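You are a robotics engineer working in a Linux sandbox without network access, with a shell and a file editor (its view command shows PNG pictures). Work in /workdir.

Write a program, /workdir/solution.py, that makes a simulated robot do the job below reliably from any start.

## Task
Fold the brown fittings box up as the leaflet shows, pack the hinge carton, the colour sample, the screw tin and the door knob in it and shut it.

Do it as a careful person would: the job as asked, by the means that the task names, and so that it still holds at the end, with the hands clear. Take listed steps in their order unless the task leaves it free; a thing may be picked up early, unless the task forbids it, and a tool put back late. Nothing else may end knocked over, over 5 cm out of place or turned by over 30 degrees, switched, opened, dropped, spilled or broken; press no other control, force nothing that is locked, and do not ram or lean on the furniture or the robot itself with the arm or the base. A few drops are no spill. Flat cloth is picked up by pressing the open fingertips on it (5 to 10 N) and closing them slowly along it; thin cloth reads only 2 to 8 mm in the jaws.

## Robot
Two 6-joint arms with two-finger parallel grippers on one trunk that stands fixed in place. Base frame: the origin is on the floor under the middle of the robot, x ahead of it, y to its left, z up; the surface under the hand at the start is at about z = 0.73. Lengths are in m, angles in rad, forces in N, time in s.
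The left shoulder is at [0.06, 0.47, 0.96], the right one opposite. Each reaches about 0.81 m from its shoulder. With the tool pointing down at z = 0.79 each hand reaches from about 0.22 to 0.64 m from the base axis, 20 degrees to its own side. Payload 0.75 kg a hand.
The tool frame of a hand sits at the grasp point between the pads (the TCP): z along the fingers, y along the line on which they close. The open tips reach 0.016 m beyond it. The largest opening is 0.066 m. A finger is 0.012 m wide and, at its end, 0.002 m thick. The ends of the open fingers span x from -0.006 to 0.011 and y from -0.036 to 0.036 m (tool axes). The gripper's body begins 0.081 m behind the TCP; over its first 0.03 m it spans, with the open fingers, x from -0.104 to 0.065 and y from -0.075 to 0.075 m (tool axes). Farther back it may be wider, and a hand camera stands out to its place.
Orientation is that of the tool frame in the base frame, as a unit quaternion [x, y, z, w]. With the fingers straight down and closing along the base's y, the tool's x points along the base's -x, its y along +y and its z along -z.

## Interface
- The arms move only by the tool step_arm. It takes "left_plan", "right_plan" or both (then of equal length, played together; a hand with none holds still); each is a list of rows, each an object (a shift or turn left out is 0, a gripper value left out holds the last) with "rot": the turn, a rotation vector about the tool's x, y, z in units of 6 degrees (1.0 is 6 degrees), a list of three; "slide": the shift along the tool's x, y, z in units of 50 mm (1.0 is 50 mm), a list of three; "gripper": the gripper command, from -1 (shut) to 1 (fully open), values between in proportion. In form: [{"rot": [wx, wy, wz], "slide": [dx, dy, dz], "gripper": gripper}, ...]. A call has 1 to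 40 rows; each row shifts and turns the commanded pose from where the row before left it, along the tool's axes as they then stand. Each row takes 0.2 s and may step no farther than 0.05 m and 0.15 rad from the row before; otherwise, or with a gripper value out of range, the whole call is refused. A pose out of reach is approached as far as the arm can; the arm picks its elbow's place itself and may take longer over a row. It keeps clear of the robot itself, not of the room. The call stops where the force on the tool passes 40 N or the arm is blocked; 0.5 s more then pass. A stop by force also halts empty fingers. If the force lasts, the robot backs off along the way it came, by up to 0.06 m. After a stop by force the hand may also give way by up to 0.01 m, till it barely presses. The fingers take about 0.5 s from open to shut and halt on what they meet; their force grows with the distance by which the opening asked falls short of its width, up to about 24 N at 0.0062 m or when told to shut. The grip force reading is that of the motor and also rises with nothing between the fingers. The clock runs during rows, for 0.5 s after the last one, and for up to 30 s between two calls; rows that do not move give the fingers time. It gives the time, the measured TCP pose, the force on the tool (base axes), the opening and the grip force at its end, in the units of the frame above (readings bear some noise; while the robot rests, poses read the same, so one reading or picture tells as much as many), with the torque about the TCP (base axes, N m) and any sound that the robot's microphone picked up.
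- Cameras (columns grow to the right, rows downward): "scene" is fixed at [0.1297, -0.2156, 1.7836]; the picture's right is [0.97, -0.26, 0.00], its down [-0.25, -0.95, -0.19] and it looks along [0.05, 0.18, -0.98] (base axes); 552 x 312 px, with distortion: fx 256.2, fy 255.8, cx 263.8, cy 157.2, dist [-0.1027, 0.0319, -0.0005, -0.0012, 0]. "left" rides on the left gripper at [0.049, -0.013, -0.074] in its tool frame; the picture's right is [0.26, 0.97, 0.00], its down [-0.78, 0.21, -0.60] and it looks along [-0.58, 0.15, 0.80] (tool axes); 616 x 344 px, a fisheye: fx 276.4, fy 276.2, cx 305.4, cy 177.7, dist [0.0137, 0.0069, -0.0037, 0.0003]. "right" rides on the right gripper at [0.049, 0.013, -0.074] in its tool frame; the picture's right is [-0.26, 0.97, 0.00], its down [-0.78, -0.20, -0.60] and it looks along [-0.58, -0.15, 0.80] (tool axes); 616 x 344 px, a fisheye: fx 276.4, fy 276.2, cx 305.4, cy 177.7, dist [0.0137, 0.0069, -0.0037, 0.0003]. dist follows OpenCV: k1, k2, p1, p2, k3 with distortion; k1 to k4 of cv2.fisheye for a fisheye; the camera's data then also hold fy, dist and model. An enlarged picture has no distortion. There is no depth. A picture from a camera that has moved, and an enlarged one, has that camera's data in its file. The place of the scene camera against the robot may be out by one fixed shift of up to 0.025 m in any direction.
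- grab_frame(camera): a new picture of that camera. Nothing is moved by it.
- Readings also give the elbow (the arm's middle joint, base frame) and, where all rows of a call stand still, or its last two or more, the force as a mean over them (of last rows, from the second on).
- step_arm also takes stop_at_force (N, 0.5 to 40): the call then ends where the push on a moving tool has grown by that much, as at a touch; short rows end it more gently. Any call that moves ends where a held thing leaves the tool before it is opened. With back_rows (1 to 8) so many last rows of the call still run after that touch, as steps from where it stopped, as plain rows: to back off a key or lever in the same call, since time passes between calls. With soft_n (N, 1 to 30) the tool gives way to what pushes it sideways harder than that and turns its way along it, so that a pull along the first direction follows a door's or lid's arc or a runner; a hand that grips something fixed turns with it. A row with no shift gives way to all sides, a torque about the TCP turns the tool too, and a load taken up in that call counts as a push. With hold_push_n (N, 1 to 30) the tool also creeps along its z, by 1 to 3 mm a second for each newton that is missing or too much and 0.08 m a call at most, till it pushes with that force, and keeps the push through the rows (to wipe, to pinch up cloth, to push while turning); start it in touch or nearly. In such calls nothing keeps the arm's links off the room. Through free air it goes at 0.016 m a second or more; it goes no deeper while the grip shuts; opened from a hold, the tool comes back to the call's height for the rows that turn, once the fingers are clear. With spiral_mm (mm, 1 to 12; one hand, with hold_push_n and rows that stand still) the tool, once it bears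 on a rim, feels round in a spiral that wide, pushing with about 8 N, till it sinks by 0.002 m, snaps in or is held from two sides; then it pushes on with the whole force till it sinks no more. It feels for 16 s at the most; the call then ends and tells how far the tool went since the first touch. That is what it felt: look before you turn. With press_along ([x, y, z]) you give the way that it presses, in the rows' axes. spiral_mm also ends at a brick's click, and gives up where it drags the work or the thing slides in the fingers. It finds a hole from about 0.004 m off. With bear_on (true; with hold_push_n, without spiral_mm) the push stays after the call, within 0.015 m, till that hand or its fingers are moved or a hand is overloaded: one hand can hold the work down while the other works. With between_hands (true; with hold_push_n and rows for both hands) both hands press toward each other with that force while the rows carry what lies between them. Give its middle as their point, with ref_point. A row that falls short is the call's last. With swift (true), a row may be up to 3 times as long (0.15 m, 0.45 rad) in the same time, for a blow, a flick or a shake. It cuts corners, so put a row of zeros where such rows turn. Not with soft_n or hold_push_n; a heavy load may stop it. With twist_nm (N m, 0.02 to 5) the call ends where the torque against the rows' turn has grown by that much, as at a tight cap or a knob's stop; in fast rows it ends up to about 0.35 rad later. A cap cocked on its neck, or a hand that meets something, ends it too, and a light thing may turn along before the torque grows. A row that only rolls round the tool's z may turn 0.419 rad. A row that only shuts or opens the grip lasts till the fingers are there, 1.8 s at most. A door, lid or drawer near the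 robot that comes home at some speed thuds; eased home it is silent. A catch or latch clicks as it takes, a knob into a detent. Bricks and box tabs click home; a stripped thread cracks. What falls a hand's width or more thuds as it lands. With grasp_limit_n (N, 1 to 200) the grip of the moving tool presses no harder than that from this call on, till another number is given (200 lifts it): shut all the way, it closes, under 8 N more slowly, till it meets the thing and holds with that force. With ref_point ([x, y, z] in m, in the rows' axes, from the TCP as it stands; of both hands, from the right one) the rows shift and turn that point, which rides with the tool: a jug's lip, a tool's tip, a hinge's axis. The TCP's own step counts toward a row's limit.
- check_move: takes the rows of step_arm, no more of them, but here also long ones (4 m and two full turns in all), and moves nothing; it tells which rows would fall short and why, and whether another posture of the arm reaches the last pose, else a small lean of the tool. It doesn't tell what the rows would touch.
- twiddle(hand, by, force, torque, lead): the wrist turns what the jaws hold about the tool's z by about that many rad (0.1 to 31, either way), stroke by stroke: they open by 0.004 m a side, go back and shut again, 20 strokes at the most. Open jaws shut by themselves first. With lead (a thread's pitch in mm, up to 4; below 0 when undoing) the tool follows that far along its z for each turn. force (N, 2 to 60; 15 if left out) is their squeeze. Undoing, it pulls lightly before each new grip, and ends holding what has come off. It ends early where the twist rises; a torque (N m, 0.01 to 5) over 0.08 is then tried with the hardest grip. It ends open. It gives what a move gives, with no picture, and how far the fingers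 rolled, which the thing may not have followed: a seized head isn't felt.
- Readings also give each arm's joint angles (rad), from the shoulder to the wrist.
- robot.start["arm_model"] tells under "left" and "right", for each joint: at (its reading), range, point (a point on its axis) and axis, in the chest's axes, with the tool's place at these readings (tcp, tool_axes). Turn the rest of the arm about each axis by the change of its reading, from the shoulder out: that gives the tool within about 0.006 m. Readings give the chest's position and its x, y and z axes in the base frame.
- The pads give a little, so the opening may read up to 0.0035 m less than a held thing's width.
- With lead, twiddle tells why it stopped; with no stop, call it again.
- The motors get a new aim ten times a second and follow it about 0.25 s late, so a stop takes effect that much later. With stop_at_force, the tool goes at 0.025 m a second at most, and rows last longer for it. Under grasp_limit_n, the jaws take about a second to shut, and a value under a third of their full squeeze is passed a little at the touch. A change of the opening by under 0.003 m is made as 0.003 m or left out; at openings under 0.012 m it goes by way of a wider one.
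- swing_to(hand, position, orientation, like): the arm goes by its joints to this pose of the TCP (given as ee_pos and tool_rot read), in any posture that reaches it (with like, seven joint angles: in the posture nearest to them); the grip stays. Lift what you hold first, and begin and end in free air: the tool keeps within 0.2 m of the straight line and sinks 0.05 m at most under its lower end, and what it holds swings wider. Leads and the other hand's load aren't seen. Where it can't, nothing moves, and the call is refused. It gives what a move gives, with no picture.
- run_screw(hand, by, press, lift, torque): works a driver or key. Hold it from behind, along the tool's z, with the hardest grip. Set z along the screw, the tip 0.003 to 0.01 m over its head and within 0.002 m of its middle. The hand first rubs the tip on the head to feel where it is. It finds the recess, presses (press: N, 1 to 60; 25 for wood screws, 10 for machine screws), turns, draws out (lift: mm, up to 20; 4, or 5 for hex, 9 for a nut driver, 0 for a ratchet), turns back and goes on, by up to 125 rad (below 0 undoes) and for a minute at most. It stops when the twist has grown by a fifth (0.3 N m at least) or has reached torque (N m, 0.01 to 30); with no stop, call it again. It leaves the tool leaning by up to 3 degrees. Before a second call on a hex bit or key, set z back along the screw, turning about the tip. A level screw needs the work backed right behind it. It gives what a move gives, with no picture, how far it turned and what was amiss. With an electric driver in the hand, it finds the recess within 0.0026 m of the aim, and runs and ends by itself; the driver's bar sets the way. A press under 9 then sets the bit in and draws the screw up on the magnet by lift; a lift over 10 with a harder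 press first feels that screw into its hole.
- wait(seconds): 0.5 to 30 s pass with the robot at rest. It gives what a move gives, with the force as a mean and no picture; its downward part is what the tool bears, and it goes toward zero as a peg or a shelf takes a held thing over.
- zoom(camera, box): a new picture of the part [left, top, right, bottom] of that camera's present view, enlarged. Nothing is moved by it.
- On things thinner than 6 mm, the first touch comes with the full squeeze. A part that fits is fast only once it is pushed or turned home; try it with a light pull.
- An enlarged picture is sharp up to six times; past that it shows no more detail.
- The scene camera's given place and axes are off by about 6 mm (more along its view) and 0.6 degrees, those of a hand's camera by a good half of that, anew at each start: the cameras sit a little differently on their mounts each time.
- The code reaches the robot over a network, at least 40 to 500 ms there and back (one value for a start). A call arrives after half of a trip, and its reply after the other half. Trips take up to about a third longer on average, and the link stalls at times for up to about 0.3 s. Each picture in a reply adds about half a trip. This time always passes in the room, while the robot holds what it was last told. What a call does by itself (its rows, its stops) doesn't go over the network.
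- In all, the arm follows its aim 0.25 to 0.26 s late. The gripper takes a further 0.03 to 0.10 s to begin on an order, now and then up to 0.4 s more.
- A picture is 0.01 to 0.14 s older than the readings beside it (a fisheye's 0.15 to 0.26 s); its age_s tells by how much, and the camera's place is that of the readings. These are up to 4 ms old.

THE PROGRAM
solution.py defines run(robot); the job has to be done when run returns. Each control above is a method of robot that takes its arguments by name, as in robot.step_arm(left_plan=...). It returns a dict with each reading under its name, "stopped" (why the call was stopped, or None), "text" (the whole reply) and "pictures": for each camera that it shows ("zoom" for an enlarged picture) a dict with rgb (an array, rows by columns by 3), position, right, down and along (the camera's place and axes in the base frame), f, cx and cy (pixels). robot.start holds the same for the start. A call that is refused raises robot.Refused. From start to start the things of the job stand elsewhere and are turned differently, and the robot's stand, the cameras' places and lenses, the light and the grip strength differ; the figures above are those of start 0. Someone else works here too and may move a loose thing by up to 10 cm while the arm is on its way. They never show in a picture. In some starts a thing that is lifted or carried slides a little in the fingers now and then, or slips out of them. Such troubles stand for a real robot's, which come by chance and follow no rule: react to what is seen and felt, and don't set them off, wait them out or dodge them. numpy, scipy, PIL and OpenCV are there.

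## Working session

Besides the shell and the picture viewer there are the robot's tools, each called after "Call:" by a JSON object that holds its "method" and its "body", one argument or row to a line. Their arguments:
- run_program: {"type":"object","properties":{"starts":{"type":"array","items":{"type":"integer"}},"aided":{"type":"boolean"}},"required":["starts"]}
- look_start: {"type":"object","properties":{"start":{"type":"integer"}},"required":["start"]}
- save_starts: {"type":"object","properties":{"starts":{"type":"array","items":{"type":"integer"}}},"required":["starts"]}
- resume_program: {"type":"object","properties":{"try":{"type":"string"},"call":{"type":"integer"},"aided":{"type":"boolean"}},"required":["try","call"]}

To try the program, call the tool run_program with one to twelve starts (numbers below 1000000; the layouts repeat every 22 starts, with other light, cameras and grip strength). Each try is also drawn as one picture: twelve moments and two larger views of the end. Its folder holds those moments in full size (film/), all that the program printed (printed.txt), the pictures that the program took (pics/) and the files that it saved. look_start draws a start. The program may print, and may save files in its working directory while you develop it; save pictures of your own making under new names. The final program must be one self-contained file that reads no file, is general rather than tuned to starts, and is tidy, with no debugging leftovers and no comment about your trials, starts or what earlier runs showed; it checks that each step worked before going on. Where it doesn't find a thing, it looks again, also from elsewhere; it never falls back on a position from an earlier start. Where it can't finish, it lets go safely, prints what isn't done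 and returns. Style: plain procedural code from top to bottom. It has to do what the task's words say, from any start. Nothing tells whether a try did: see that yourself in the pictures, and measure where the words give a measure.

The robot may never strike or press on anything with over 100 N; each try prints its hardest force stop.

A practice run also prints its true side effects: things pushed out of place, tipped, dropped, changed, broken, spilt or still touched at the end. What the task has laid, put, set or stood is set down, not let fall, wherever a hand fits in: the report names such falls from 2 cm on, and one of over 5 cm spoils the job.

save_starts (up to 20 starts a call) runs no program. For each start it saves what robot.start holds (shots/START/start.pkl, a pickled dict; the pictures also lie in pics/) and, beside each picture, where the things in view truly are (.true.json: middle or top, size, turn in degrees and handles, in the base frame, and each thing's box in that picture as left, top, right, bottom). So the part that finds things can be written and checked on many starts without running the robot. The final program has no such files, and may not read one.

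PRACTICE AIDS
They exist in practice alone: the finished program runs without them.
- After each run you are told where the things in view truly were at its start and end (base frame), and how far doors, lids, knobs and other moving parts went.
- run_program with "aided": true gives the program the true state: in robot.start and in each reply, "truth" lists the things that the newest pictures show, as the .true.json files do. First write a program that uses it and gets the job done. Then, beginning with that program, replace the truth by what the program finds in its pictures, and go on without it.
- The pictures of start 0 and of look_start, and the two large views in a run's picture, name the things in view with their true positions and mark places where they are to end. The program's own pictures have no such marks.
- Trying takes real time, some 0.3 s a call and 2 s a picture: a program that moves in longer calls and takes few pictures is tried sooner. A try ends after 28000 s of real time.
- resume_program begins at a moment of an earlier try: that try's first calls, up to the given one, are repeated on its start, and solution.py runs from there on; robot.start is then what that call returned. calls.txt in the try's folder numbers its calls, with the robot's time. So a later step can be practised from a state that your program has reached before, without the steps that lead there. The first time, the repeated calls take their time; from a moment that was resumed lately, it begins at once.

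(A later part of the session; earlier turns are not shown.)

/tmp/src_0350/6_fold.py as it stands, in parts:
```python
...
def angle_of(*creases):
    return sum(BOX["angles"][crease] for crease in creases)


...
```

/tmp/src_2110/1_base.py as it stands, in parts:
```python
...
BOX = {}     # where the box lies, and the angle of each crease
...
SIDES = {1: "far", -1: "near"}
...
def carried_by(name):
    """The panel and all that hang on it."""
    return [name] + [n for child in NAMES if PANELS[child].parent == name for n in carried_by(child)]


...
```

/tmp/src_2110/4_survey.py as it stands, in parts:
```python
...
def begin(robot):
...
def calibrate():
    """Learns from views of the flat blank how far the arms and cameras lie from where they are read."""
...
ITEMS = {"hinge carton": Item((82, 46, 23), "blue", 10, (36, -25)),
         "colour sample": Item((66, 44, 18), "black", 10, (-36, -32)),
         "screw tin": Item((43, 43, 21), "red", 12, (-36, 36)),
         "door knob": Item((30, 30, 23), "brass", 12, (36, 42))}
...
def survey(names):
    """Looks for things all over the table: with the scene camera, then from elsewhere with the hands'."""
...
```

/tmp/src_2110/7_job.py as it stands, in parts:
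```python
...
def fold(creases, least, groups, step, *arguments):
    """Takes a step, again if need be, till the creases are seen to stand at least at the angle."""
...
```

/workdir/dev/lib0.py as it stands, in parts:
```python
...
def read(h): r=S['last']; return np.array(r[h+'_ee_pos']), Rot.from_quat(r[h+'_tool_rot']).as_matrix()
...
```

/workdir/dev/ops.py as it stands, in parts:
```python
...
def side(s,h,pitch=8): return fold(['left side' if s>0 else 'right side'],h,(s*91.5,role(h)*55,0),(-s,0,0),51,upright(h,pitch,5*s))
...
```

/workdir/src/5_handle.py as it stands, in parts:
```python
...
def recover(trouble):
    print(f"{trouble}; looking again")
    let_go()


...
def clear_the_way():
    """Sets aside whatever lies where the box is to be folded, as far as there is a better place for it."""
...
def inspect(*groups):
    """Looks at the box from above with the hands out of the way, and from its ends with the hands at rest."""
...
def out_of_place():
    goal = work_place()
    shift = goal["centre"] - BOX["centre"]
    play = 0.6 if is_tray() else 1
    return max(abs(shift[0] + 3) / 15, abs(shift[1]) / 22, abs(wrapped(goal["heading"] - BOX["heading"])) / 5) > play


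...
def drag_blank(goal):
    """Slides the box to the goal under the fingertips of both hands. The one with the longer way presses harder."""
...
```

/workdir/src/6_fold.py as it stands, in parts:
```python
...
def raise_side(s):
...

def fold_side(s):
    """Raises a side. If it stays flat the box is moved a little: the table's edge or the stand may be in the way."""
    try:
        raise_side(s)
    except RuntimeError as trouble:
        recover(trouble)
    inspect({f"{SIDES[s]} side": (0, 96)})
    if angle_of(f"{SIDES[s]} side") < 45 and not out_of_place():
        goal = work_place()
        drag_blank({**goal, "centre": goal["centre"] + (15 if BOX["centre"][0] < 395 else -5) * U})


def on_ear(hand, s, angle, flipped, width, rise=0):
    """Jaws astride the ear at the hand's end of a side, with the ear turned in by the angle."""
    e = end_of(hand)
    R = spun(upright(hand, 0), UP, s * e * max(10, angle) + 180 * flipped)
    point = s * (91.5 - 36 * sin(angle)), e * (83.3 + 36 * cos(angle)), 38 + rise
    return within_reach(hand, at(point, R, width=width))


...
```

View /workdir/view/a.png

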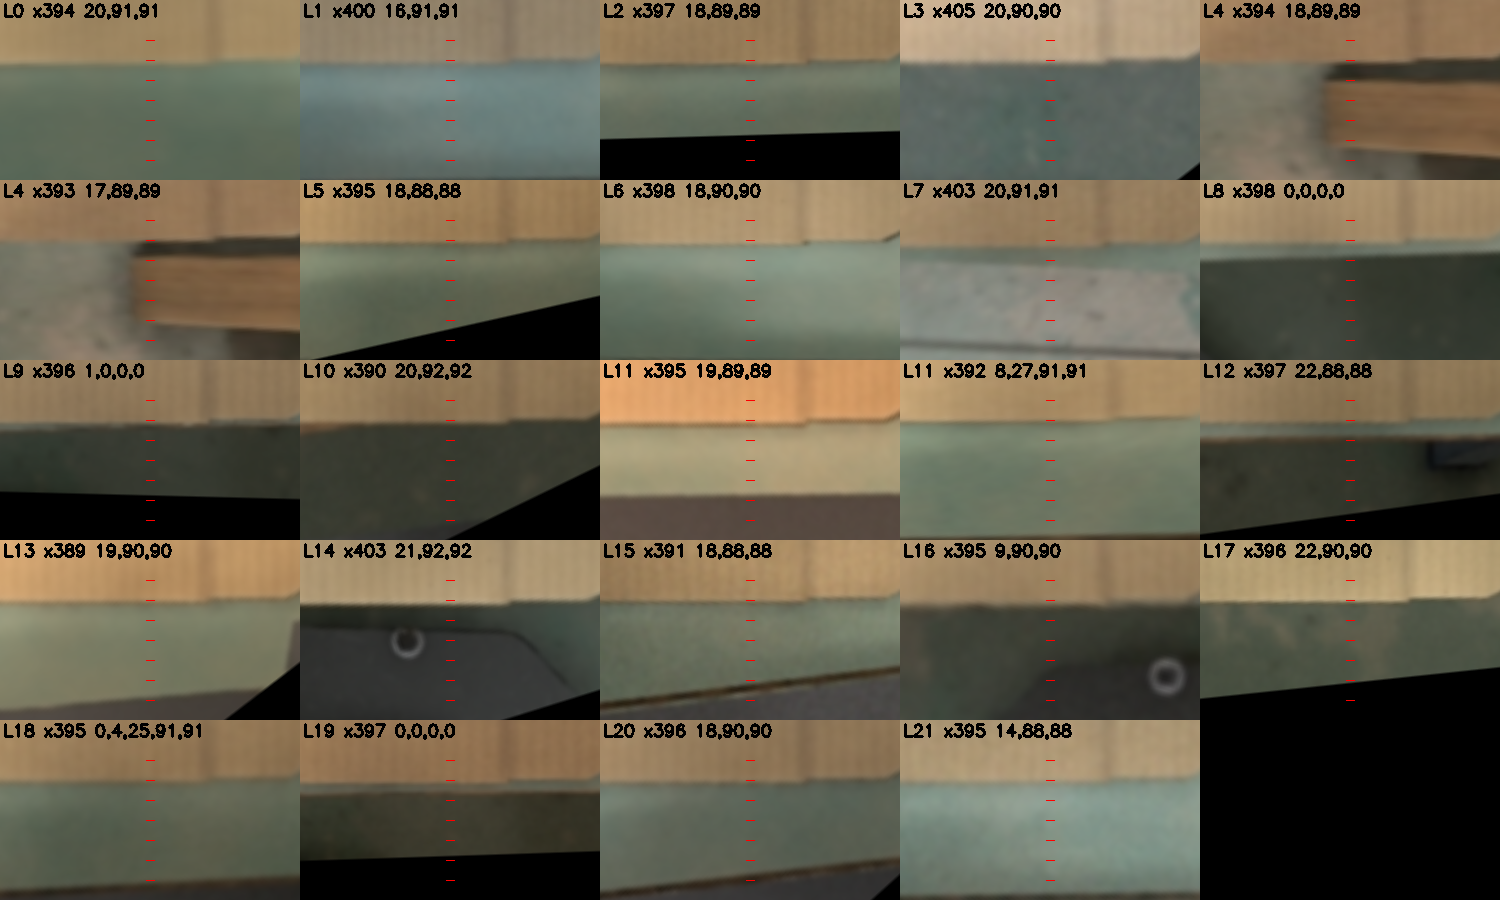

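```bash
cd /workdir && cp -r src /tmp/src_2240 && python3 - <<'P'
p='src/6_fold.py'; s=open(p).read()
old=s[s.index('def fold_side(s):'):s.index('def on_ear(')]
new='''def fold_side(s):
    """Raises a side. If the near one stays flat, the box is slid farther from the table's edge and the stand."""
    try:
        raise_side(s)
    except RuntimeError as trouble:
        recover(trouble)
    if s < 0:
        inspect({"near side": (0, 96)})
        if angle_of("near side") < 45 and not out_of_place():
            drag_blank({**BOX, "centre": BOX["centre"] + 24 * U})
            raise_side(s)


'''
open(p,'w').write(s.replace(old,new))
P
cat > dev/t12.py <<'P'
def trial(robot):
    begin(robot)
    calibrate()
    survey(ITEMS)
    clear_the_way()
    for s in (-1, 1):
        side, *ears = carried_by(f"{SIDES[s]} side")
        fold([side], 82, [{side: (0, 96)}] + [{ear: (-46, 4)} for ear in ears], fold_side, s)
P
./mk.sh dev/t12.py
```

```text
(no output)
```

Call:
{"method": "run_program", "body": {
  "starts": [205,195,184,185,34,38,41,60],
  "aided": true
}}

```text
start 205: the program ran to its end; ended at 323 s after 160 calls; force stops 0; side effects: none; picture: runs/101_start205/film.png
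truly, at the start (base frame, m): brown fittings box middle [0.41, -0.045, 0.731], turned 163.0 degrees; hinge carton middle [0.6, -0.426, 0.741], turned 69.0 degrees; brown fittings box inside top [0.409, -0.047, 0.733], turned 163.0 degrees; colour sample middle [0.343, -0.493, 0.739], turned 145.0 degrees; screw tin middle [0.315, 0.197, 0.74], turned 130.0 degrees; door knob middle [0.363, 0.266, 0.741], turned 94.0 degrees; brown fittings box wall top middle [0.451, 0.09, 0.731], turned to -0.0 degrees (shut 90.0, open 0.0); brown fittings box inner wall middle [0.459, 0.117, 0.731], turned to -0.0 degrees (shut 90.0, open 0.0); brown fittings box right front ear middle [0.331, 0.096, 0.731], turned to -0.0 degrees (shut 90.0, open 0.0); brown fittings box front wall middle [0.443, 0.062, 0.731], turned to -0.0 degrees (shut 90.0, open 0.0); brown fittings box lid middle [0.346, -0.255, 0.731], turned to 0.0 degrees (shut 90.0, open 0.0); brown fittings box right side middle [0.298, -0.011, 0.731], turned to 0.0 degrees (shut 90.0, open 0.0); brown fittings box left front ear middle [0.555, 0.028, 0.731], turned to -0.0 degrees (shut 90.0, open 0.0); brown fittings box back wall middle [0.377, -0.153, 0.731], turned to -0.0 degrees (shut 90.0, open 0.0); brown fittings box right lid wing middle [0.243, -0.227, 0.731], turned to 0.0 degrees (shut 90.0, open 0.0); brown fittings box lid flap middle [0.316, -0.353, 0.731], turned to 0.0 degrees (shut 90.0, open 0.0)
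truly, at the end (base frame, m): brown fittings box middle [0.398, 0.041, 0.732], turned 179.0 degrees; hinge carton middle [0.6, -0.426, 0.741], turned 69.0 degrees; brown fittings box inside top [0.398, 0.039, 0.733], turned 179.0 degrees; colour sample middle [0.343, -0.493, 0.739], turned 145.0 degrees; screw tin middle [0.569, 0.241, 0.74], turned 110.0 degrees; door knob middle [0.55, 0.319, 0.741], turned 75.0 degrees; brown fittings box lid middle [0.393, -0.178, 0.731], turned to -0.0 degrees (shut 90.0, open 0.0); brown fittings box inner wall middle [0.403, 0.21, 0.732], turned to -0.0 degrees (shut 90.0, open 0.0); brown fittings box lid flap middle [0.39, -0.281, 0.732], turned to 0.0 degrees (shut 90.0, open 0.0); brown fittings box right lid wing middle [0.286, -0.179, 0.732], turned to 0.1 degrees (shut 90.0, open 0.0); brown fittings box wall top middle [0.402, 0.182, 0.732], turned to -0.0 degrees (shut 90.0, open 0.0); brown fittings box right front ear middle [0.297, 0.153, 0.757], turned to -24.8 degrees (shut 90.0, open 0.0); brown fittings box front wall middle [0.401, 0.153, 0.732], turned to 0.0 degrees (shut 90.0, open 0.0); brown fittings box right back ear middle [0.292, -0.066, 0.757], turned to -24.7 degrees (shut 90.0, open 0.0); brown fittings box left lid wing middle [0.5, -0.184, 0.732], turned to 0.1 degrees (shut 90.0, open 0.0); brown fittings box back wall middle [0.396, -0.071, 0.731], turned to -0.0 degrees (shut 90.0, open 0.0)
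truly, parts that move: brown fittings box wall top turns from 90 (shut) to 0 (open) degrees: -0 at the start, -0 to -0 on the way, -0 at the end; brown fittings box inner wall turns from 90 (shut) to 0 (open) degrees: -0 at the start, -0 to -0 on the way, -0 at the end; brown fittings box right front ear turns from 90 (shut) to 0 (open) degrees: -0 at the start, -47.6 to -0 on the way, -24.8 at the end; brown fittings box front wall turns from 90 (shut) to 0 (open) degrees: -0 at the start, -0 to -0 on the way, 0 at the end; brown fittings box lid turns from 90 (shut) to 0 (open) degrees: 0 at the start, 0 to 0 on the way, -0 at the end; brown fittings box right side turns from 90 (shut) to 0 (open) degrees: 0 at the start, 0 to 151.5 on the way, 90.3 at the end; brown fittings box left front ear turns from 90 (shut) to 0 (open) degrees: -0 at the start, -44.4 to -0 on the way, -23.5 at the end; brown fittings box back wall turns from 90 (shut) to 0 (open) degrees: -0 at the start, -0 to -0 on the way, -0 at the end

start 195: the program ran to its end; ended at 891 s after 474 calls; force stops 2, the hardest at 61 N; side effects: none; picture: runs/101_start195/film.png
truly, at the start (base frame, m): brown fittings box middle [0.435, 0.098, 0.731], turned -175.0 degrees; hinge carton middle [0.612, -0.325, 0.741], turned 136.0 degrees; brown fittings box inside top [0.436, 0.097, 0.733], turned -175.0 degrees; colour sample middle [0.377, -0.427, 0.739], turned -26.0 degrees; screw tin middle [0.292, 0.348, 0.74], turned -79.0 degrees; door knob middle [0.602, 0.325, 0.741], turned 171.0 degrees; brown fittings box front wall middle [0.425, 0.21, 0.731], turned to -0.0 degrees (shut 90.0, open 0.0); brown fittings box right front ear middle [0.308, 0.199, 0.731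], turned to -0.0 degrees (shut 90.0, open 0.0); brown fittings box wall top middle [0.422, 0.239, 0.731], turned to -0.0 degrees (shut 90.0, open 0.0); brown fittings box inner wall middle [0.419, 0.267, 0.731], turned to -0.0 degrees (shut 90.0, open 0.0); brown fittings box right side middle [0.319, 0.087, 0.731], turned to 0.0 degrees (shut 90.0, open 0.0); brown fittings box right lid wing middle [0.35, -0.133, 0.731], turned to 0.0 degrees (shut 90.0, open 0.0); brown fittings box right back ear middle [0.329, -0.024, 0.731], turned to 0.0 degrees (shut 90.0, open 0.0); brown fittings box left front ear middle [0.541, 0.221, 0.731], turned to -0.0 degrees (shut 90.0, open 0.0); brown fittings box lid middle [0.456, -0.12, 0.731], turned to 0.0 degrees (shut 90.0, open 0.0); brown fittings box left side middle [0.552, 0.109, 0.731], turned to 0.0 degrees (shut 90.0, open 0.0)
truly, at the end (base frame, m): brown fittings box middle [0.394, 0.047, 0.732], turned -177.0 degrees; hinge carton middle [0.612, -0.325, 0.741], turned 136.0 degrees; brown fittings box inside top [0.394, 0.046, 0.733], turned -177.0 degrees; colour sample middle [0.377, -0.427, 0.739], turned -26.0 degrees; screw tin middle [0.543, 0.353, 0.74], turned -118.0 degrees; door knob middle [0.602, 0.325, 0.741], turned 171.0 degrees; brown fittings box lid middle [0.405, -0.172, 0.731], turned to 0.0 degrees (shut 90.0, open 0.0); brown fittings box lid flap middle [0.41, -0.274, 0.732], turned to 0.1 degrees (shut 90.0, open 0.0); brown fittings box inner wall middle [0.386, 0.217, 0.732], turned to -0.0 degrees (shut 90.0, open 0.0); brown fittings box right lid wing middle [0.299, -0.18, 0.732], turned to 0.1 degrees (shut 90.0, open 0.0); brown fittings box wall top middle [0.387, 0.188,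 0.732], turned to -0.0 degrees (shut 90.0, open 0.0); brown fittings box left lid wing middle [0.512, -0.17, 0.732], turned to 0.1 degrees (shut 90.0, open 0.0); brown fittings box back wall middle [0.4, -0.065, 0.731], turned to -0.0 degrees (shut 90.0, open 0.0); brown fittings box right back ear middle [0.294, -0.066, 0.757], turned to -30.6 degrees (shut 90.0, open 0.0); brown fittings box right front ear middle [0.283, 0.15, 0.757], turned to -30.7 degrees (shut 90.0, open 0.0); brown fittings box front wall middle [0.388, 0.159, 0.732], turned to 0.0 degrees (shut 90.0, open 0.0)
truly, parts that move: brown fittings box front wall turns from 90 (shut) to 0 (open) degrees: -0 at the start, -0 to 0.1 on the way, 0 at the end; brown fittings box right front ear turns from 90 (shut) to 0 (open) degrees: -0 at the start, -57.1 to -0 on the way, -30.7 at the end; brown fittings box wall top turns from 90 (shut) to 0 (open) degrees: -0 at the start, -0 to -0 on the way, -0 at the end; brown fittings box inner wall turns from 90 (shut) to 0 (open) degrees: -0 at the start, -0 to -0 on the way, -0 at the end; brown fittings box right side turns from 90 (shut) to 0 (open) degrees: 0 at the start, 0 to 154.2 on the way, 91.2 at the end; brown fittings box right lid wing turns from 90 (shut) to 0 (open) degrees: 0 at the start, 0 to 0.1 on the way, 0.1 at the end; brown fittings box right back ear turns from 90 (shut) to 0 (open) degrees: 0 at the start, -57.1 to 0 on the way, -30.6 at the end; brown fittings box left front ear turns from 90 (shut) to 0 (open) degrees: -0 at the start, -0 to -0 on the way, 0 at the end
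an arm fell short of where it had to go; looking again
a move was stopped: stopped in row 2 (right hand): the force on the tool passed its limit at 59 N (the readings are from after the stop); the commanded pose is now the measured one; looking again
an arm fell short of where it had to go; looking again
a move was stopped: stopped in row 2 (right hand): the force on the tool passed its limit at 61 N (the readings are from after the stop); the commanded pose is now the measured one; looking again

start 184: the program ran to its end; ended at 518 s after 276 calls; force stops 1, the hardest at 48 N; side effects: none; picture: runs/101_start184/film.png
truly, at the start (base frame, m): brown fittings box middle [0.505, 0.004, 0.731], turned -177.0 degrees; hinge carton middle [0.43, -0.497, 0.741], turned 8.0 degrees; brown fittings box inside top [0.505, 0.003, 0.733], turned -177.0 degrees; colour sample middle [0.528, -0.404, 0.739], turned 163.0 degrees; screw tin middle [0.381, 0.349, 0.74], turned -87.0 degrees; door knob middle [0.278, 0.182, 0.741], turned -82.0 degrees; brown fittings box right lid wing middle [0.408, -0.223, 0.731], turned to 0.0 degrees (shut 90.0, open 0.0); brown fittings box right front ear middle [0.383, 0.111, 0.731], turned to -0.0 degrees (shut 90.0, open 0.0); brown fittings box right back ear middle [0.393, -0.113, 0.731], turned to 0.0 degrees (shut 90.0, open 0.0); brown fittings box right side middle [0.388, -0.001, 0.731], turned to 0.0 degrees (shut 90.0, open 0.0); brown fittings box lid middle [0.515, -0.215, 0.731], turned to 0.0 degrees (shut 90.0, open 0.0); brown fittings box front wall middle [0.5, 0.117, 0.731], turned to -0.0 degrees (shut 90.0, open 0.0); brown fittings box wall top middle [0.499, 0.145, 0.731],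 turned to -0.0 degrees (shut 90.0, open 0.0); brown fittings box inner wall middle [0.497, 0.174, 0.731], turned to -0.0 degrees (shut 90.0, open 0.0); brown fittings box lid flap middle [0.52, -0.317, 0.731], turned to 0.0 degrees (shut 90.0, open 0.0); brown fittings box back wall middle [0.51, -0.108, 0.731], turned to -0.0 degrees (shut 90.0, open 0.0)
truly, at the end (base frame, m): brown fittings box middle [0.393, 0.037, 0.732], turned -179.0 degrees; hinge carton middle [0.43, -0.497, 0.741], turned 8.0 degrees; brown fittings box inside top [0.393, 0.036, 0.733], turned -179.0 degrees; colour sample middle [0.528, -0.404, 0.739], turned 163.0 degrees; screw tin middle [0.553, 0.347, 0.74], turned -127.0 degrees; door knob middle [0.564, 0.251, 0.741], turned -81.0 degrees; brown fittings box lid middle [0.396, -0.182, 0.732], turned to -0.0 degrees (shut 90.0, open 0.0); brown fittings box inner wall middle [0.391, 0.207, 0.732], turned to -0.0 degrees (shut 90.0, open 0.0); brown fittings box right lid wing middle [0.289, -0.186, 0.732], turned to 0.1 degrees (shut 90.0, open 0.0); brown fittings box lid flap middle [0.397, -0.284, 0.732], turned to 0.1 degrees (shut 90.0, open 0.0); brown fittings box wall top middle [0.392, 0.179, 0.732], turned to -0.0 degrees (shut 90.0, open 0.0); brown fittings box right back ear middle [0.293, -0.074, 0.757], turned to -18.7 degrees (shut 90.0, open 0.0); brown fittings box right front ear middle [0.29, 0.147, 0.757], turned to -18.7 degrees (shut 90.0, open 0.0); brown fittings box back wall middle [0.395, -0.075, 0.732], turned to 0.0 degrees (shut 90.0, open 0.0); brown fittings box left lid wing middle [0.503, -0.184, 0.732], turned to 0.1 degrees (shut 90.0, open 0.0); brown fittings box front wall middle [0.392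, 0.15, 0.732], turned to 0.0 degrees (shut 90.0, open 0.0)
truly, parts that move: brown fittings box right lid wing turns from 90 (shut) to 0 (open) degrees: 0 at the start, 0 to 0.1 on the way, 0.1 at the end; brown fittings box right front ear turns from 90 (shut) to 0 (open) degrees: -0 at the start, -41.1 to -0 on the way, -18.7 at the end; brown fittings box right back ear turns from 90 (shut) to 0 (open) degrees: 0 at the start, -41.1 to 0 on the way, -18.7 at the end; brown fittings box right side turns from 90 (shut) to 0 (open) degrees: 0 at the start, 0 to 149.5 on the way, 88.2 at the end; brown fittings box lid turns from 90 (shut) to 0 (open) degrees: 0 at the start, 0 to 0 on the way, -0 at the end; brown fittings box front wall turns from 90 (shut) to 0 (open) degrees: -0 at the start, -0 to 0.1 on the way, 0 at the end; brown fittings box wall top turns from 90 (shut) to 0 (open) degrees: -0 at the start, -0 to -0 on the way, -0 at the end; brown fittings box inner wall turns from 90 (shut) to 0 (open) degrees: -0 at the start, -0 to -0 on the way, -0 at the end
an arm fell short of where it had to go; looking again
a move was stopped: stopped in row 4 (right hand): the force on the tool passed its limit at 48 N (the readings are from after the stop); the commanded pose is now the measured one; looking again

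start 185: the program ran to its end; ended at 236 s after 121 calls; force stops 0; side effects: none; picture: runs/101_start185/film.png
truly, at the start (base frame, m): brown fittings box middle [0.454, 0.073, 0.731], turned -175.0 degrees; hinge carton middle [0.514, -0.366, 0.741], turned 147.0 degrees; brown fittings box inside top [0.455, 0.072, 0.733], turned -175.0 degrees; colour sample middle [0.332, -0.374, 0.739], turned 44.0 degrees; screw tin middle [0.626, 0.203, 0.74], turned -38.0 degrees; door knob middle [0.569, 0.41, 0.741], turned 113.0 degrees; brown fittings box right front ear middle [0.328, 0.175, 0.731], turned to -0.0 degrees (shut 90.0, open 0.0); brown fittings box front wall middle [0.444, 0.185, 0.731], turned to -0.0 degrees (shut 90.0, open 0.0); brown fittings box wall top middle [0.442, 0.214, 0.731], turned to -0.0 degrees (shut 90.0, open 0.0); brown fittings box inner wall middle [0.439, 0.242, 0.731], turned to -0.0 degrees (shut 90.0, open 0.0); brown fittings box right side middle [0.338, 0.063, 0.731], turned to 0.0 degrees (shut 90.0, open 0.0); brown fittings box right lid wing middle [0.368, -0.158, 0.731], turned to 0.0 degrees (shut 90.0, open 0.0); brown fittings box left front ear middle [0.561, 0.196, 0.731], turned to -0.0 degrees (shut 90.0, open 0.0); brown fittings box right back ear middle [0.348, -0.048, 0.731], turned to 0.0 degrees (shut 90.0, open 0.0); brown fittings box left side middle [0.571, 0.084, 0.731], turned to 0.0 degrees (shut 90.0, open 0.0); brown fittings box lid middle [0.474, -0.145, 0.731], turned to 0.0 degrees (shut 90.0, open 0.0)
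truly, at the end (base frame, m): brown fittings box middle [0.388, 0.035, 0.732], turned -176.0 degrees; hinge carton middle [0.514, -0.366, 0.741], turned 147.0 degrees; brown fittings box inside top [0.388, 0.033, 0.733], turned -176.0 degrees; colour sample middle [0.332, -0.374, 0.739], turned 44.0 degrees; screw tin middle [0.626, 0.203, 0.74], turned -38.0 degrees; door knob middle [0.569, 0.41, 0.741], turned 113.0 degrees; brown fittings box lid middle [0.404, -0.184, 0.731], turned to 0.0 degrees (shut 90.0, open 0.0); brown fittings box inner wall middle [0.375, 0.204, 0.732], turned to -0.0 degrees (shut 90.0, open 0.0); brown fittings box lid flap middle [0.411, -0.286, 0.732], turned to 0.0 degrees (shut 90.0, open 0.0); brown fittings box right lid wing middle [0.298, -0.195, 0.732], turned to 0.0 degrees (shut 90.0, open 0.0); brown fittings box wall top middle [0.378, 0.176, 0.732], turned to -0.0 degrees (shut 90.0, open 0.0); brown fittings box front wall middle [0.38, 0.147, 0.732], turned to 0.0 degrees (shut 90.0, open 0.0); brown fittings box left lid wing middle [0.511, -0.179, 0.732], turned to 0.0 degrees (shut 90.0, open 0.0); brown fittings box right back ear middle [0.29, -0.08, 0.757], turned to -32.9 degrees (shut 90.0, open 0.0); brown fittings box right front ear middle [0.274, 0.135, 0.758], turned to -32.9 degrees (shut 90.0, open 0.0); brown fittings box back wall middle [0.396, -0.077, 0.731], turned to -0.0 degrees (shut 90.0, open 0.0)
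truly, parts that move: brown fittings box right front ear turns from 90 (shut) to 0 (open) degrees: -0 at the start, -61 to -0 on the way, -32.9 at the end; brown fittings box front wall turns from 90 (shut) to 0 (open) degrees: -0 at the start, -0 to -0 on the way, 0 at the end; brown fittings box wall top turns from 90 (shut) to 0 (open) degrees: -0 at the start, -0 to -0 on the way, -0 at the end; brown fittings box inner wall turns from 90 (shut) to 0 (open) degrees: -0 at the start, -0 to -0 on the way, -0 at the end; brown fittings box right side turns from 90 (shut) to 0 (open) degrees: 0 at the start, 0 to 155.4 on the way, 91.9 at the end; brown fittings box right lid wing turns from 90 (shut) to 0 (open) degrees: 0 at the start, 0 to 0 on the way, 0 at the end; brown fittings box left front ear turns from 90 (shut) to 0 (open) degrees: -0 at the start, -40.9 to -0 on the way, -21.1 at the end; brown fittings box right back ear turns from 90 (shut) to 0 (open) degrees: 0 at the start, -60.9 to 0 on the way, -32.9 at the end

start 34: the program ran to its end; ended at 280 s after 160 calls; force stops 0; side effects: none; picture: runs/101_start34/film.png
truly, at the start (base frame, m): brown fittings box middle [0.429, -0.101, 0.731], turned 149.0 degrees; hinge carton middle [0.587, -0.526, 0.741], turned -83.0 degrees; brown fittings box inside top [0.428, -0.102, 0.733], turned 149.0 degrees; colour sample middle [0.411, -0.476, 0.739], turned -148.0 degrees; screw tin middle [0.41, 0.239, 0.74], turned -109.0 degrees; door knob middle [0.564, 0.251, 0.741], turned 51.0 degrees; brown fittings box left back ear middle [0.47, -0.257, 0.731], turned to 0.0 degrees (shut 90.0, open 0.0); brown fittings box left lid wing middle [0.404, -0.346, 0.731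], turned to 0.0 degrees (shut 90.0, open 0.0); brown fittings box back wall middle [0.37, -0.196, 0.731], turned to -0.0 degrees (shut 90.0, open 0.0); brown fittings box lid middle [0.314, -0.288, 0.731], turned to 0.0 degrees (shut 90.0, open 0.0); brown fittings box left side middle [0.529, -0.162, 0.731], turned to 0.0 degrees (shut 90.0, open 0.0); brown fittings box right side middle [0.329, -0.039, 0.731], turned to 0.0 degrees (shut 90.0, open 0.0); brown fittings box right front ear middle [0.388, 0.056, 0.731], turned to -0.0 degrees (shut 90.0, open 0.0); brown fittings box lid flap middle [0.261, -0.375, 0.731], turned to 0.0 degrees (shut 90.0, open 0.0); brown fittings box right lid wing middle [0.222, -0.235, 0.731], turned to 0.0 degrees (shut 90.0, open 0.0); brown fittings box right back ear middle [0.271, -0.135, 0.731], turned to 0.0 degrees (shut 90.0, open 0.0)
truly, at the end (base frame, m): brown fittings box middle [0.4, 0.046, 0.732], turned -180.0 degrees; hinge carton middle [0.587, -0.526, 0.741], turned -83.0 degrees; brown fittings box inside top [0.4, 0.044, 0.733], turned -180.0 degrees; colour sample middle [0.411, -0.476, 0.739], turned -148.0 degrees; screw tin middle [0.587, 0.324, 0.74], turned 141.0 degrees; door knob middle [0.564, 0.251, 0.741], turned 51.0 degrees; brown fittings box lid middle [0.401, -0.173, 0.731], turned to -0.0 degrees (shut 90.0, open 0.0); brown fittings box inner wall middle [0.399, 0.215, 0.732], turned to -0.0 degrees (shut 90.0, open 0.0); brown fittings box lid flap middle [0.402, -0.276, 0.732], turned to 0.0 degrees (shut 90.0, open 0.0); brown fittings box right lid wing middle [0.294, -0.177, 0.732], turned to 0.1 degrees (shut 90.0, open 0.0); brown fittings box wall top middle [0.399, 0.187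, 0.732], turned to -0.0 degrees (shut 90.0, open 0.0); brown fittings box front wall middle [0.399, 0.158, 0.732], turned to 0.0 degrees (shut 90.0, open 0.0); brown fittings box right front ear middle [0.296, 0.155, 0.757], turned to -23.7 degrees (shut 90.0, open 0.0); brown fittings box left lid wing middle [0.508, -0.176, 0.732], turned to 0.1 degrees (shut 90.0, open 0.0); brown fittings box right back ear middle [0.297, -0.064, 0.757], turned to -23.6 degrees (shut 90.0, open 0.0); brown fittings box back wall middle [0.4, -0.066, 0.731], turned to -0.0 degrees (shut 90.0, open 0.0)
truly, parts that move: brown fittings box left back ear turns from 90 (shut) to 0 (open) degrees: 0 at the start, -49 to 0 on the way, -26.2 at the end; brown fittings box left lid wing turns from 90 (shut) to 0 (open) degrees: 0 at the start, 0 to 0.1 on the way, 0.1 at the end; brown fittings box back wall turns from 90 (shut) to 0 (open) degrees: -0 at the start, -0 to -0 on the way, -0 at the end; brown fittings box lid turns from 90 (shut) to 0 (open) degrees: 0 at the start, 0 to 0 on the way, -0 at the end; brown fittings box left side turns from 90 (shut) to 0 (open) degrees: 0 at the start, 0 to 151.9 on the way, 90.6 at the end; brown fittings box right side turns from 90 (shut) to 0 (open) degrees: 0 at the start, 0 to 151.2 on the way, 89.4 at the end; brown fittings box right front ear turns from 90 (shut) to 0 (open) degrees: -0 at the start, -47.2 to -0 on the way, -23.7 at the end; brown fittings box lid flap turns from 90 (shut) to 0 (open) degrees: 0 at the start, 0 to 0 on the way, 0 at the end

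start 38: the program ran to its end; ended at 368 s after 206 calls; force stops 0; side effects: none; picture: runs/101_start38/film.png
truly, at the start (base frame, m): brown fittings box middle [0.444, 0.048, 0.731], turned 180.0 degrees; hinge carton middle [0.316, -0.281, 0.741], turned -166.0 degrees; brown fittings box inside top [0.444, 0.046, 0.733], turned 180.0 degrees; colour sample middle [0.36, -0.385, 0.739], turned 152.0 degrees; screw tin middle [0.326, 0.384, 0.74], turned -176.0 degrees; door knob middle [0.423, 0.373, 0.741], turned -70.0 degrees; brown fittings box right back ear middle [0.326, -0.063, 0.731], turned to 0.0 degrees (shut 90.0, open 0.0); brown fittings box right lid wing middle [0.335, -0.174, 0.731], turned to 0.0 degrees (shut 90.0, open 0.0); brown fittings box right front ear middle [0.328, 0.161, 0.731], turned to -0.0 degrees (shut 90.0, open 0.0); brown fittings box back wall middle [0.443, -0.065, 0.731], turned to -0.0 degrees (shut 90.0, open 0.0); brown fittings box right side middle [0.327, 0.049, 0.731], turned to 0.0 degrees (shut 90.0, open 0.0); brown fittings box lid middle [0.442, -0.172, 0.731], turned to 0.0 degrees (shut 90.0, open 0.0); brown fittings box front wall middle [0.445, 0.16, 0.731], turned to -0.0 degrees (shut 90.0, open 0.0); brown fittings box wall top middle [0.445, 0.189, 0.731], turned to -0.0 degrees (shut 90.0, open 0.0); brown fittings box inner wall middle [0.445, 0.217, 0.731], turned to -0.0 degrees (shut 90.0, open 0.0); brown fittings box lid flap middle [0.441, -0.274, 0.731], turned to 0.0 degrees (shut 90.0, open 0.0)
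truly, at the end (base frame, m): brown fittings box middle [0.389, 0.042, 0.732], turned -177.0 degrees; hinge carton middle [0.471, -0.379, 0.741], turned 179.0 degrees; brown fittings box inside top [0.389, 0.04, 0.733], turned -177.0 degrees; colour sample middle [0.36, -0.385, 0.739], turned 152.0 degrees; screw tin middle [0.541, 0.378, 0.74], turned 144.0 degrees; door knob middle [0.552, 0.296, 0.741], turned -110.0 degrees; brown fittings box lid middle [0.4, -0.177, 0.731], turned to -0.0 degrees (shut 90.0, open 0.0); brown fittings box inner wall middle [0.381, 0.211, 0.732], turned to -0.0 degrees (shut 90.0, open 0.0); brown fittings box right lid wing middle [0.293, -0.186, 0.732], turned to 0.1 degrees (shut 90.0, open 0.0); brown fittings box lid flap middle [0.405, -0.279, 0.732], turned to 0.0 degrees (shut 90.0, open 0.0); brown fittings box wall top middle [0.382, 0.183, 0.732], turned to -0.0 degrees (shut 90.0, open 0.0); brown fittings box front wall middle [0.384, 0.154, 0.732], turned to 0.0 degrees (shut 90.0, open 0.0); brown fittings box right back ear middle [0.29, -0.071, 0.757], turned to -27.8 degrees (shut 90.0, open 0.0); brown fittings box right front ear middle [0.279, 0.146, 0.757], turned to -27.8 degrees (shut 90.0, open 0.0); brown fittings box back wall middle [0.395, -0.07, 0.732], turned to -0.0 degrees (shut 90.0, open 0.0); brown fittings box left lid wing middle [0.507, -0.175, 0.732], turned to 0.1 degrees (shut 90.0, open 0.0)
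truly, parts that move: brown fittings box right back ear turns from 90 (shut) to 0 (open) degrees: 0 at the start, -51.1 to 0 on the way, -27.8 at the end; brown fittings box right lid wing turns from 90 (shut) to 0 (open) degrees: 0 at the start, 0 to 0.1 on the way, 0.1 at the end; brown fittings box right front ear turns from 90 (shut) to 0 (open) degrees: -0 at the start, -51.2 to -0 on the way, -27.8 at the end; brown fittings box back wall turns from 90 (shut) to 0 (open) degrees: -0 at the start, -0 to -0 on the way, -0 at the end; brown fittings box right side turns from 90 (shut) to 0 (open) degrees: 0 at the start, 0 to 152.7 on the way, 90.6 at the end; brown fittings box lid turns from 90 (shut) to 0 (open) degrees: 0 at the start, 0 to 0 on the way, -0 at the end; brown fittings box front wall turns from 90 (shut) to 0 (open) degrees: -0 at the start, -0 to -0 on the way, 0 at the end; brown fittings box wall top turns from 90 (shut) to 0 (open) degrees: -0 at the start, -0 to -0 on the way, -0 at the end
the door knob is not where it was; looking again

start 41: the program ran to its end; ended at 537 s after 241 calls; force stops 1, the hardest at 42 N; side effects: none; picture: runs/101_start41/film.png
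truly, at the start (base frame, m): brown fittings box middle [0.435, 0.098, 0.731], turned -175.0 degrees; hinge carton middle [0.612, -0.325, 0.741], turned 136.0 degrees; brown fittings box inside top [0.436, 0.097, 0.733], turned -175.0 degrees; colour sample middle [0.377, -0.427, 0.739], turned -26.0 degrees; screw tin middle [0.292, 0.348, 0.74], turned -79.0 degrees; door knob middle [0.602, 0.325, 0.741], turned 171.0 degrees; brown fittings box right lid wing middle [0.35, -0.133, 0.731], turned to 0.0 degrees (shut 90.0, open 0.0); brown fittings box right back ear middle [0.329, -0.024, 0.731], turned to 0.0 degrees (shut 90.0, open 0.0); brown fittings box lid middle [0.456, -0.12, 0.731], turned to 0.0 degrees (shut 90.0, open 0.0); brown fittings box back wall middle [0.446, -0.014, 0.731], turned to -0.0 degrees (shut 90.0, open 0.0); brown fittings box lid flap middle [0.466, -0.222, 0.731], turned to 0.0 degrees (shut 90.0, open 0.0); brown fittings box right side middle [0.319, 0.087, 0.731], turned to 0.0 degrees (shut 90.0, open 0.0); brown fittings box right front ear middle [0.308, 0.199, 0.731], turned to -0.0 degrees (shut 90.0, open 0.0); brown fittings box wall top middle [0.422, 0.239, 0.731], turned to -0.0 degrees (shut 90.0, open 0.0); brown fittings box front wall middle [0.425, 0.21, 0.731], turned to -0.0 degrees (shut 90.0, open 0.0); brown fittings box inner wall middle [0.419, 0.267, 0.731], turned to -0.0 degrees (shut 90.0, open 0.0)
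truly, at the end (base frame, m): brown fittings box middle [0.389, 0.042, 0.732], turned -178.0 degrees; hinge carton middle [0.612, -0.325, 0.741], turned 136.0 degrees; brown fittings box inside top [0.389, 0.04, 0.733], turned -178.0 degrees; colour sample middle [0.377, -0.427, 0.739], turned -26.0 degrees; screw tin middle [0.544, 0.355, 0.74], turned -117.0 degrees; door knob middle [0.602, 0.325, 0.741], turned 171.0 degrees; brown fittings box lid middle [0.397, -0.177, 0.731], turned to -0.0 degrees (shut 90.0, open 0.0); brown fittings box lid flap middle [0.401, -0.28, 0.732], turned to 0.0 degrees (shut 90.0, open 0.0); brown fittings box inner wall middle [0.383, 0.211, 0.732], turned to -0.0 degrees (shut 90.0, open 0.0); brown fittings box right lid wing middle [0.291, -0.184, 0.732], turned to 0.1 degrees (shut 90.0, open 0.0); brown fittings box wall top middle [0.384, 0.183, 0.732], turned to -0.0 degrees (shut 90.0, open 0.0); brown fittings box left lid wing middle [0.504, -0.177, 0.732], turned to 0.1 degrees (shut 90.0, open 0.0); brown fittings box back wall middle [0.393, -0.07, 0.731], turned to -0.0 degrees (shut 90.0, open 0.0); brown fittings box front wall middle [0.385, 0.154, 0.732], turned to 0.0 degrees (shut 90.0, open 0.0); brown fittings box right back ear middle [0.286, -0.068, 0.758], turned to -36.0 degrees (shut 90.0, open 0.0); brown fittings box right front ear middle [0.278, 0.145, 0.758], turned to -36.0 degrees (shut 90.0, open 0.0)
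truly, parts that move: brown fittings box right lid wing turns from 90 (shut) to 0 (open) degrees: 0 at the start, 0 to 0.1 on the way, 0.1 at the end; brown fittings box right back ear turns from 90 (shut) to 0 (open) degrees: 0 at the start, -67.6 to 0 on the way, -36 at the end; brown fittings box lid turns from 90 (shut) to 0 (open) degrees: 0 at the start, 0 to 0 on the way, -0 at the end; brown fittings box back wall turns from 90 (shut) to 0 (open) degrees: -0 at the start, -0 to 0.1 on the way, -0 at the end; brown fittings box lid flap turns from 90 (shut) to 0 (open) degrees: 0 at the start, 0 to 0.1 on the way, 0 at the end; brown fittings box right side turns from 90 (shut) to 0 (open) degrees: 0 at the start, 0 to 157.3 on the way, 93 at the end; brown fittings box right front ear turns from 90 (shut) to 0 (open) degrees: -0 at the start, -67.6 to -0 on the way, -36 at the end; brown fittings box wall top turns from 90 (shut) to 0 (open) degrees: -0 at the start, -0 to -0 on the way, -0 at the end
an arm fell short of where it had to go; looking again
a move was stopped: stopped in row 7 (right hand): the force on the tool passed its limit at 42 N (the readings are from after the stop); the commanded pose is now the measured one; looking again

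start 60: the program ran to its end; ended at 687 s after 406 calls; force stops 1, the hardest at 52 N; side effects: none; picture: runs/101_start60/film.png
truly, at the start (base frame, m): brown fittings box middle [0.444, 0.048, 0.731], turned 179.0 degrees; hinge carton middle [0.316, -0.281, 0.741], turned -166.0 degrees; brown fittings box inside top [0.444, 0.046, 0.733], turned 179.0 degrees; colour sample middle [0.359, -0.386, 0.739], turned 152.0 degrees; screw tin middle [0.326, 0.383, 0.74], turned -176.0 degrees; door knob middle [0.423, 0.372, 0.741], turned -70.0 degrees; brown fittings box inner wall middle [0.445, 0.217, 0.731], turned to -0.0 degrees (shut 90.0, open 0.0); brown fittings box wall top middle [0.445, 0.189, 0.731], turned to -0.0 degrees (shut 90.0, open 0.0); brown fittings box front wall middle [0.445, 0.16, 0.731], turned to -0.0 degrees (shut 90.0, open 0.0); brown fittings box right front ear middle [0.328, 0.161, 0.731], turned to -0.0 degrees (shut 90.0, open 0.0); brown fittings box right back ear middle [0.326, -0.063, 0.731], turned to 0.0 degrees (shut 90.0, open 0.0); brown fittings box right lid wing middle [0.335, -0.174, 0.731], turned to 0.0 degrees (shut 90.0, open 0.0); brown fittings box back wall middle [0.443, -0.065, 0.731], turned to -0.0 degrees (shut 90.0, open 0.0); brown fittings box left front ear middle [0.562, 0.159, 0.731], turned to -0.0 degrees (shut 90.0, open 0.0); brown fittings box right side middle [0.327, 0.049, 0.731], turned to 0.0 degrees (shut 90.0, open 0.0); brown fittings box lid middle [0.442, -0.172, 0.731], turned to 0.0 degrees (shut 90.0, open 0.0)
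truly, at the end (base frame, m): brown fittings box middle [0.388, 0.042, 0.732], turned -177.0 degrees; hinge carton middle [0.498, -0.41, 0.741], turned 179.0 degrees; brown fittings box inside top [0.388, 0.04, 0.733], turned -177.0 degrees; colour sample middle [0.366, -0.405, 0.739], turned -178.0 degrees; screw tin middle [0.541, 0.384, 0.74], turned 144.0 degrees; door knob middle [0.544, 0.303, 0.741], turned -110.0 degrees; brown fittings box lid middle [0.398, -0.177, 0.731], turned to -0.0 degrees (shut 90.0, open 0.0); brown fittings box lid flap middle [0.402, -0.28, 0.732], turned to 0.1 degrees (shut 90.0, open 0.0); brown fittings box right lid wing middle [0.291, -0.185, 0.732], turned to 0.2 degrees (shut 90.0, open 0.0); brown fittings box inner wall middle [0.381, 0.211, 0.732], turned to -0.0 degrees (shut 90.0, open 0.0); brown fittings box wall top middle [0.382, 0.183, 0.732], turned to -0.0 degrees (shut 90.0, open 0.0); brown fittings box right back ear middle [0.291, -0.073, 0.757], turned to -19.9 degrees (shut 90.0, open 0.0); brown fittings box back wall middle [0.393, -0.07, 0.731], turned to -0.0 degrees (shut 90.0, open 0.0); brown fittings box left lid wing middle [0.505, -0.176, 0.732], turned to 0.1 degrees (shut 90.0, open 0.0); brown fittings box right front ear middle [0.281, 0.148, 0.757], turned to -20.0 degrees (shut 90.0, open 0.0); brown fittings box front wall middle [0.383, 0.154, 0.732], turned to 0.0 degrees (shut 90.0, open 0.0)
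truly, parts that move: brown fittings box inner wall turns from 90 (shut) to 0 (open) degrees: -0 at the start, -0 to -0 on the way, -0 at the end; brown fittings box wall top turns from 90 (shut) to 0 (open) degrees: -0 at the start, -0 to -0 on the way, -0 at the end; brown fittings box front wall turns from 90 (shut) to 0 (open) degrees: -0 at the start, -0 to 0.1 on the way, 0 at the end; brown fittings box right front ear turns from 90 (shut) to 0 (open) degrees: -0 at the start, -40.1 to -0 on the way, -20 at the end; brown fittings box right back ear turns from 90 (shut) to 0 (open) degrees: 0 at the start, -40.1 to 0 on the way, -19.9 at the end; brown fittings box right lid wing turns from 90 (shut) to 0 (open) degrees: 0 at the start, 0 to 0.2 on the way, 0.2 at the end; brown fittings box back wall turns from 90 (shut) to 0 (open) degrees: -0 at the start, -0.1 to 0.1 on the way, -0 at the end; brown fittings box left front ear turns from 90 (shut) to 0 (open) degrees: -0 at the start, -40.1 to 0.1 on the way, -20.5 at the end
an arm fell short of where it had to go; looking again
a move was stopped: stopped in row 3 (right hand): the force on the tool passed its limit at 52 N (the readings are from after the stop); the commanded pose is now the measured one; looking again
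```

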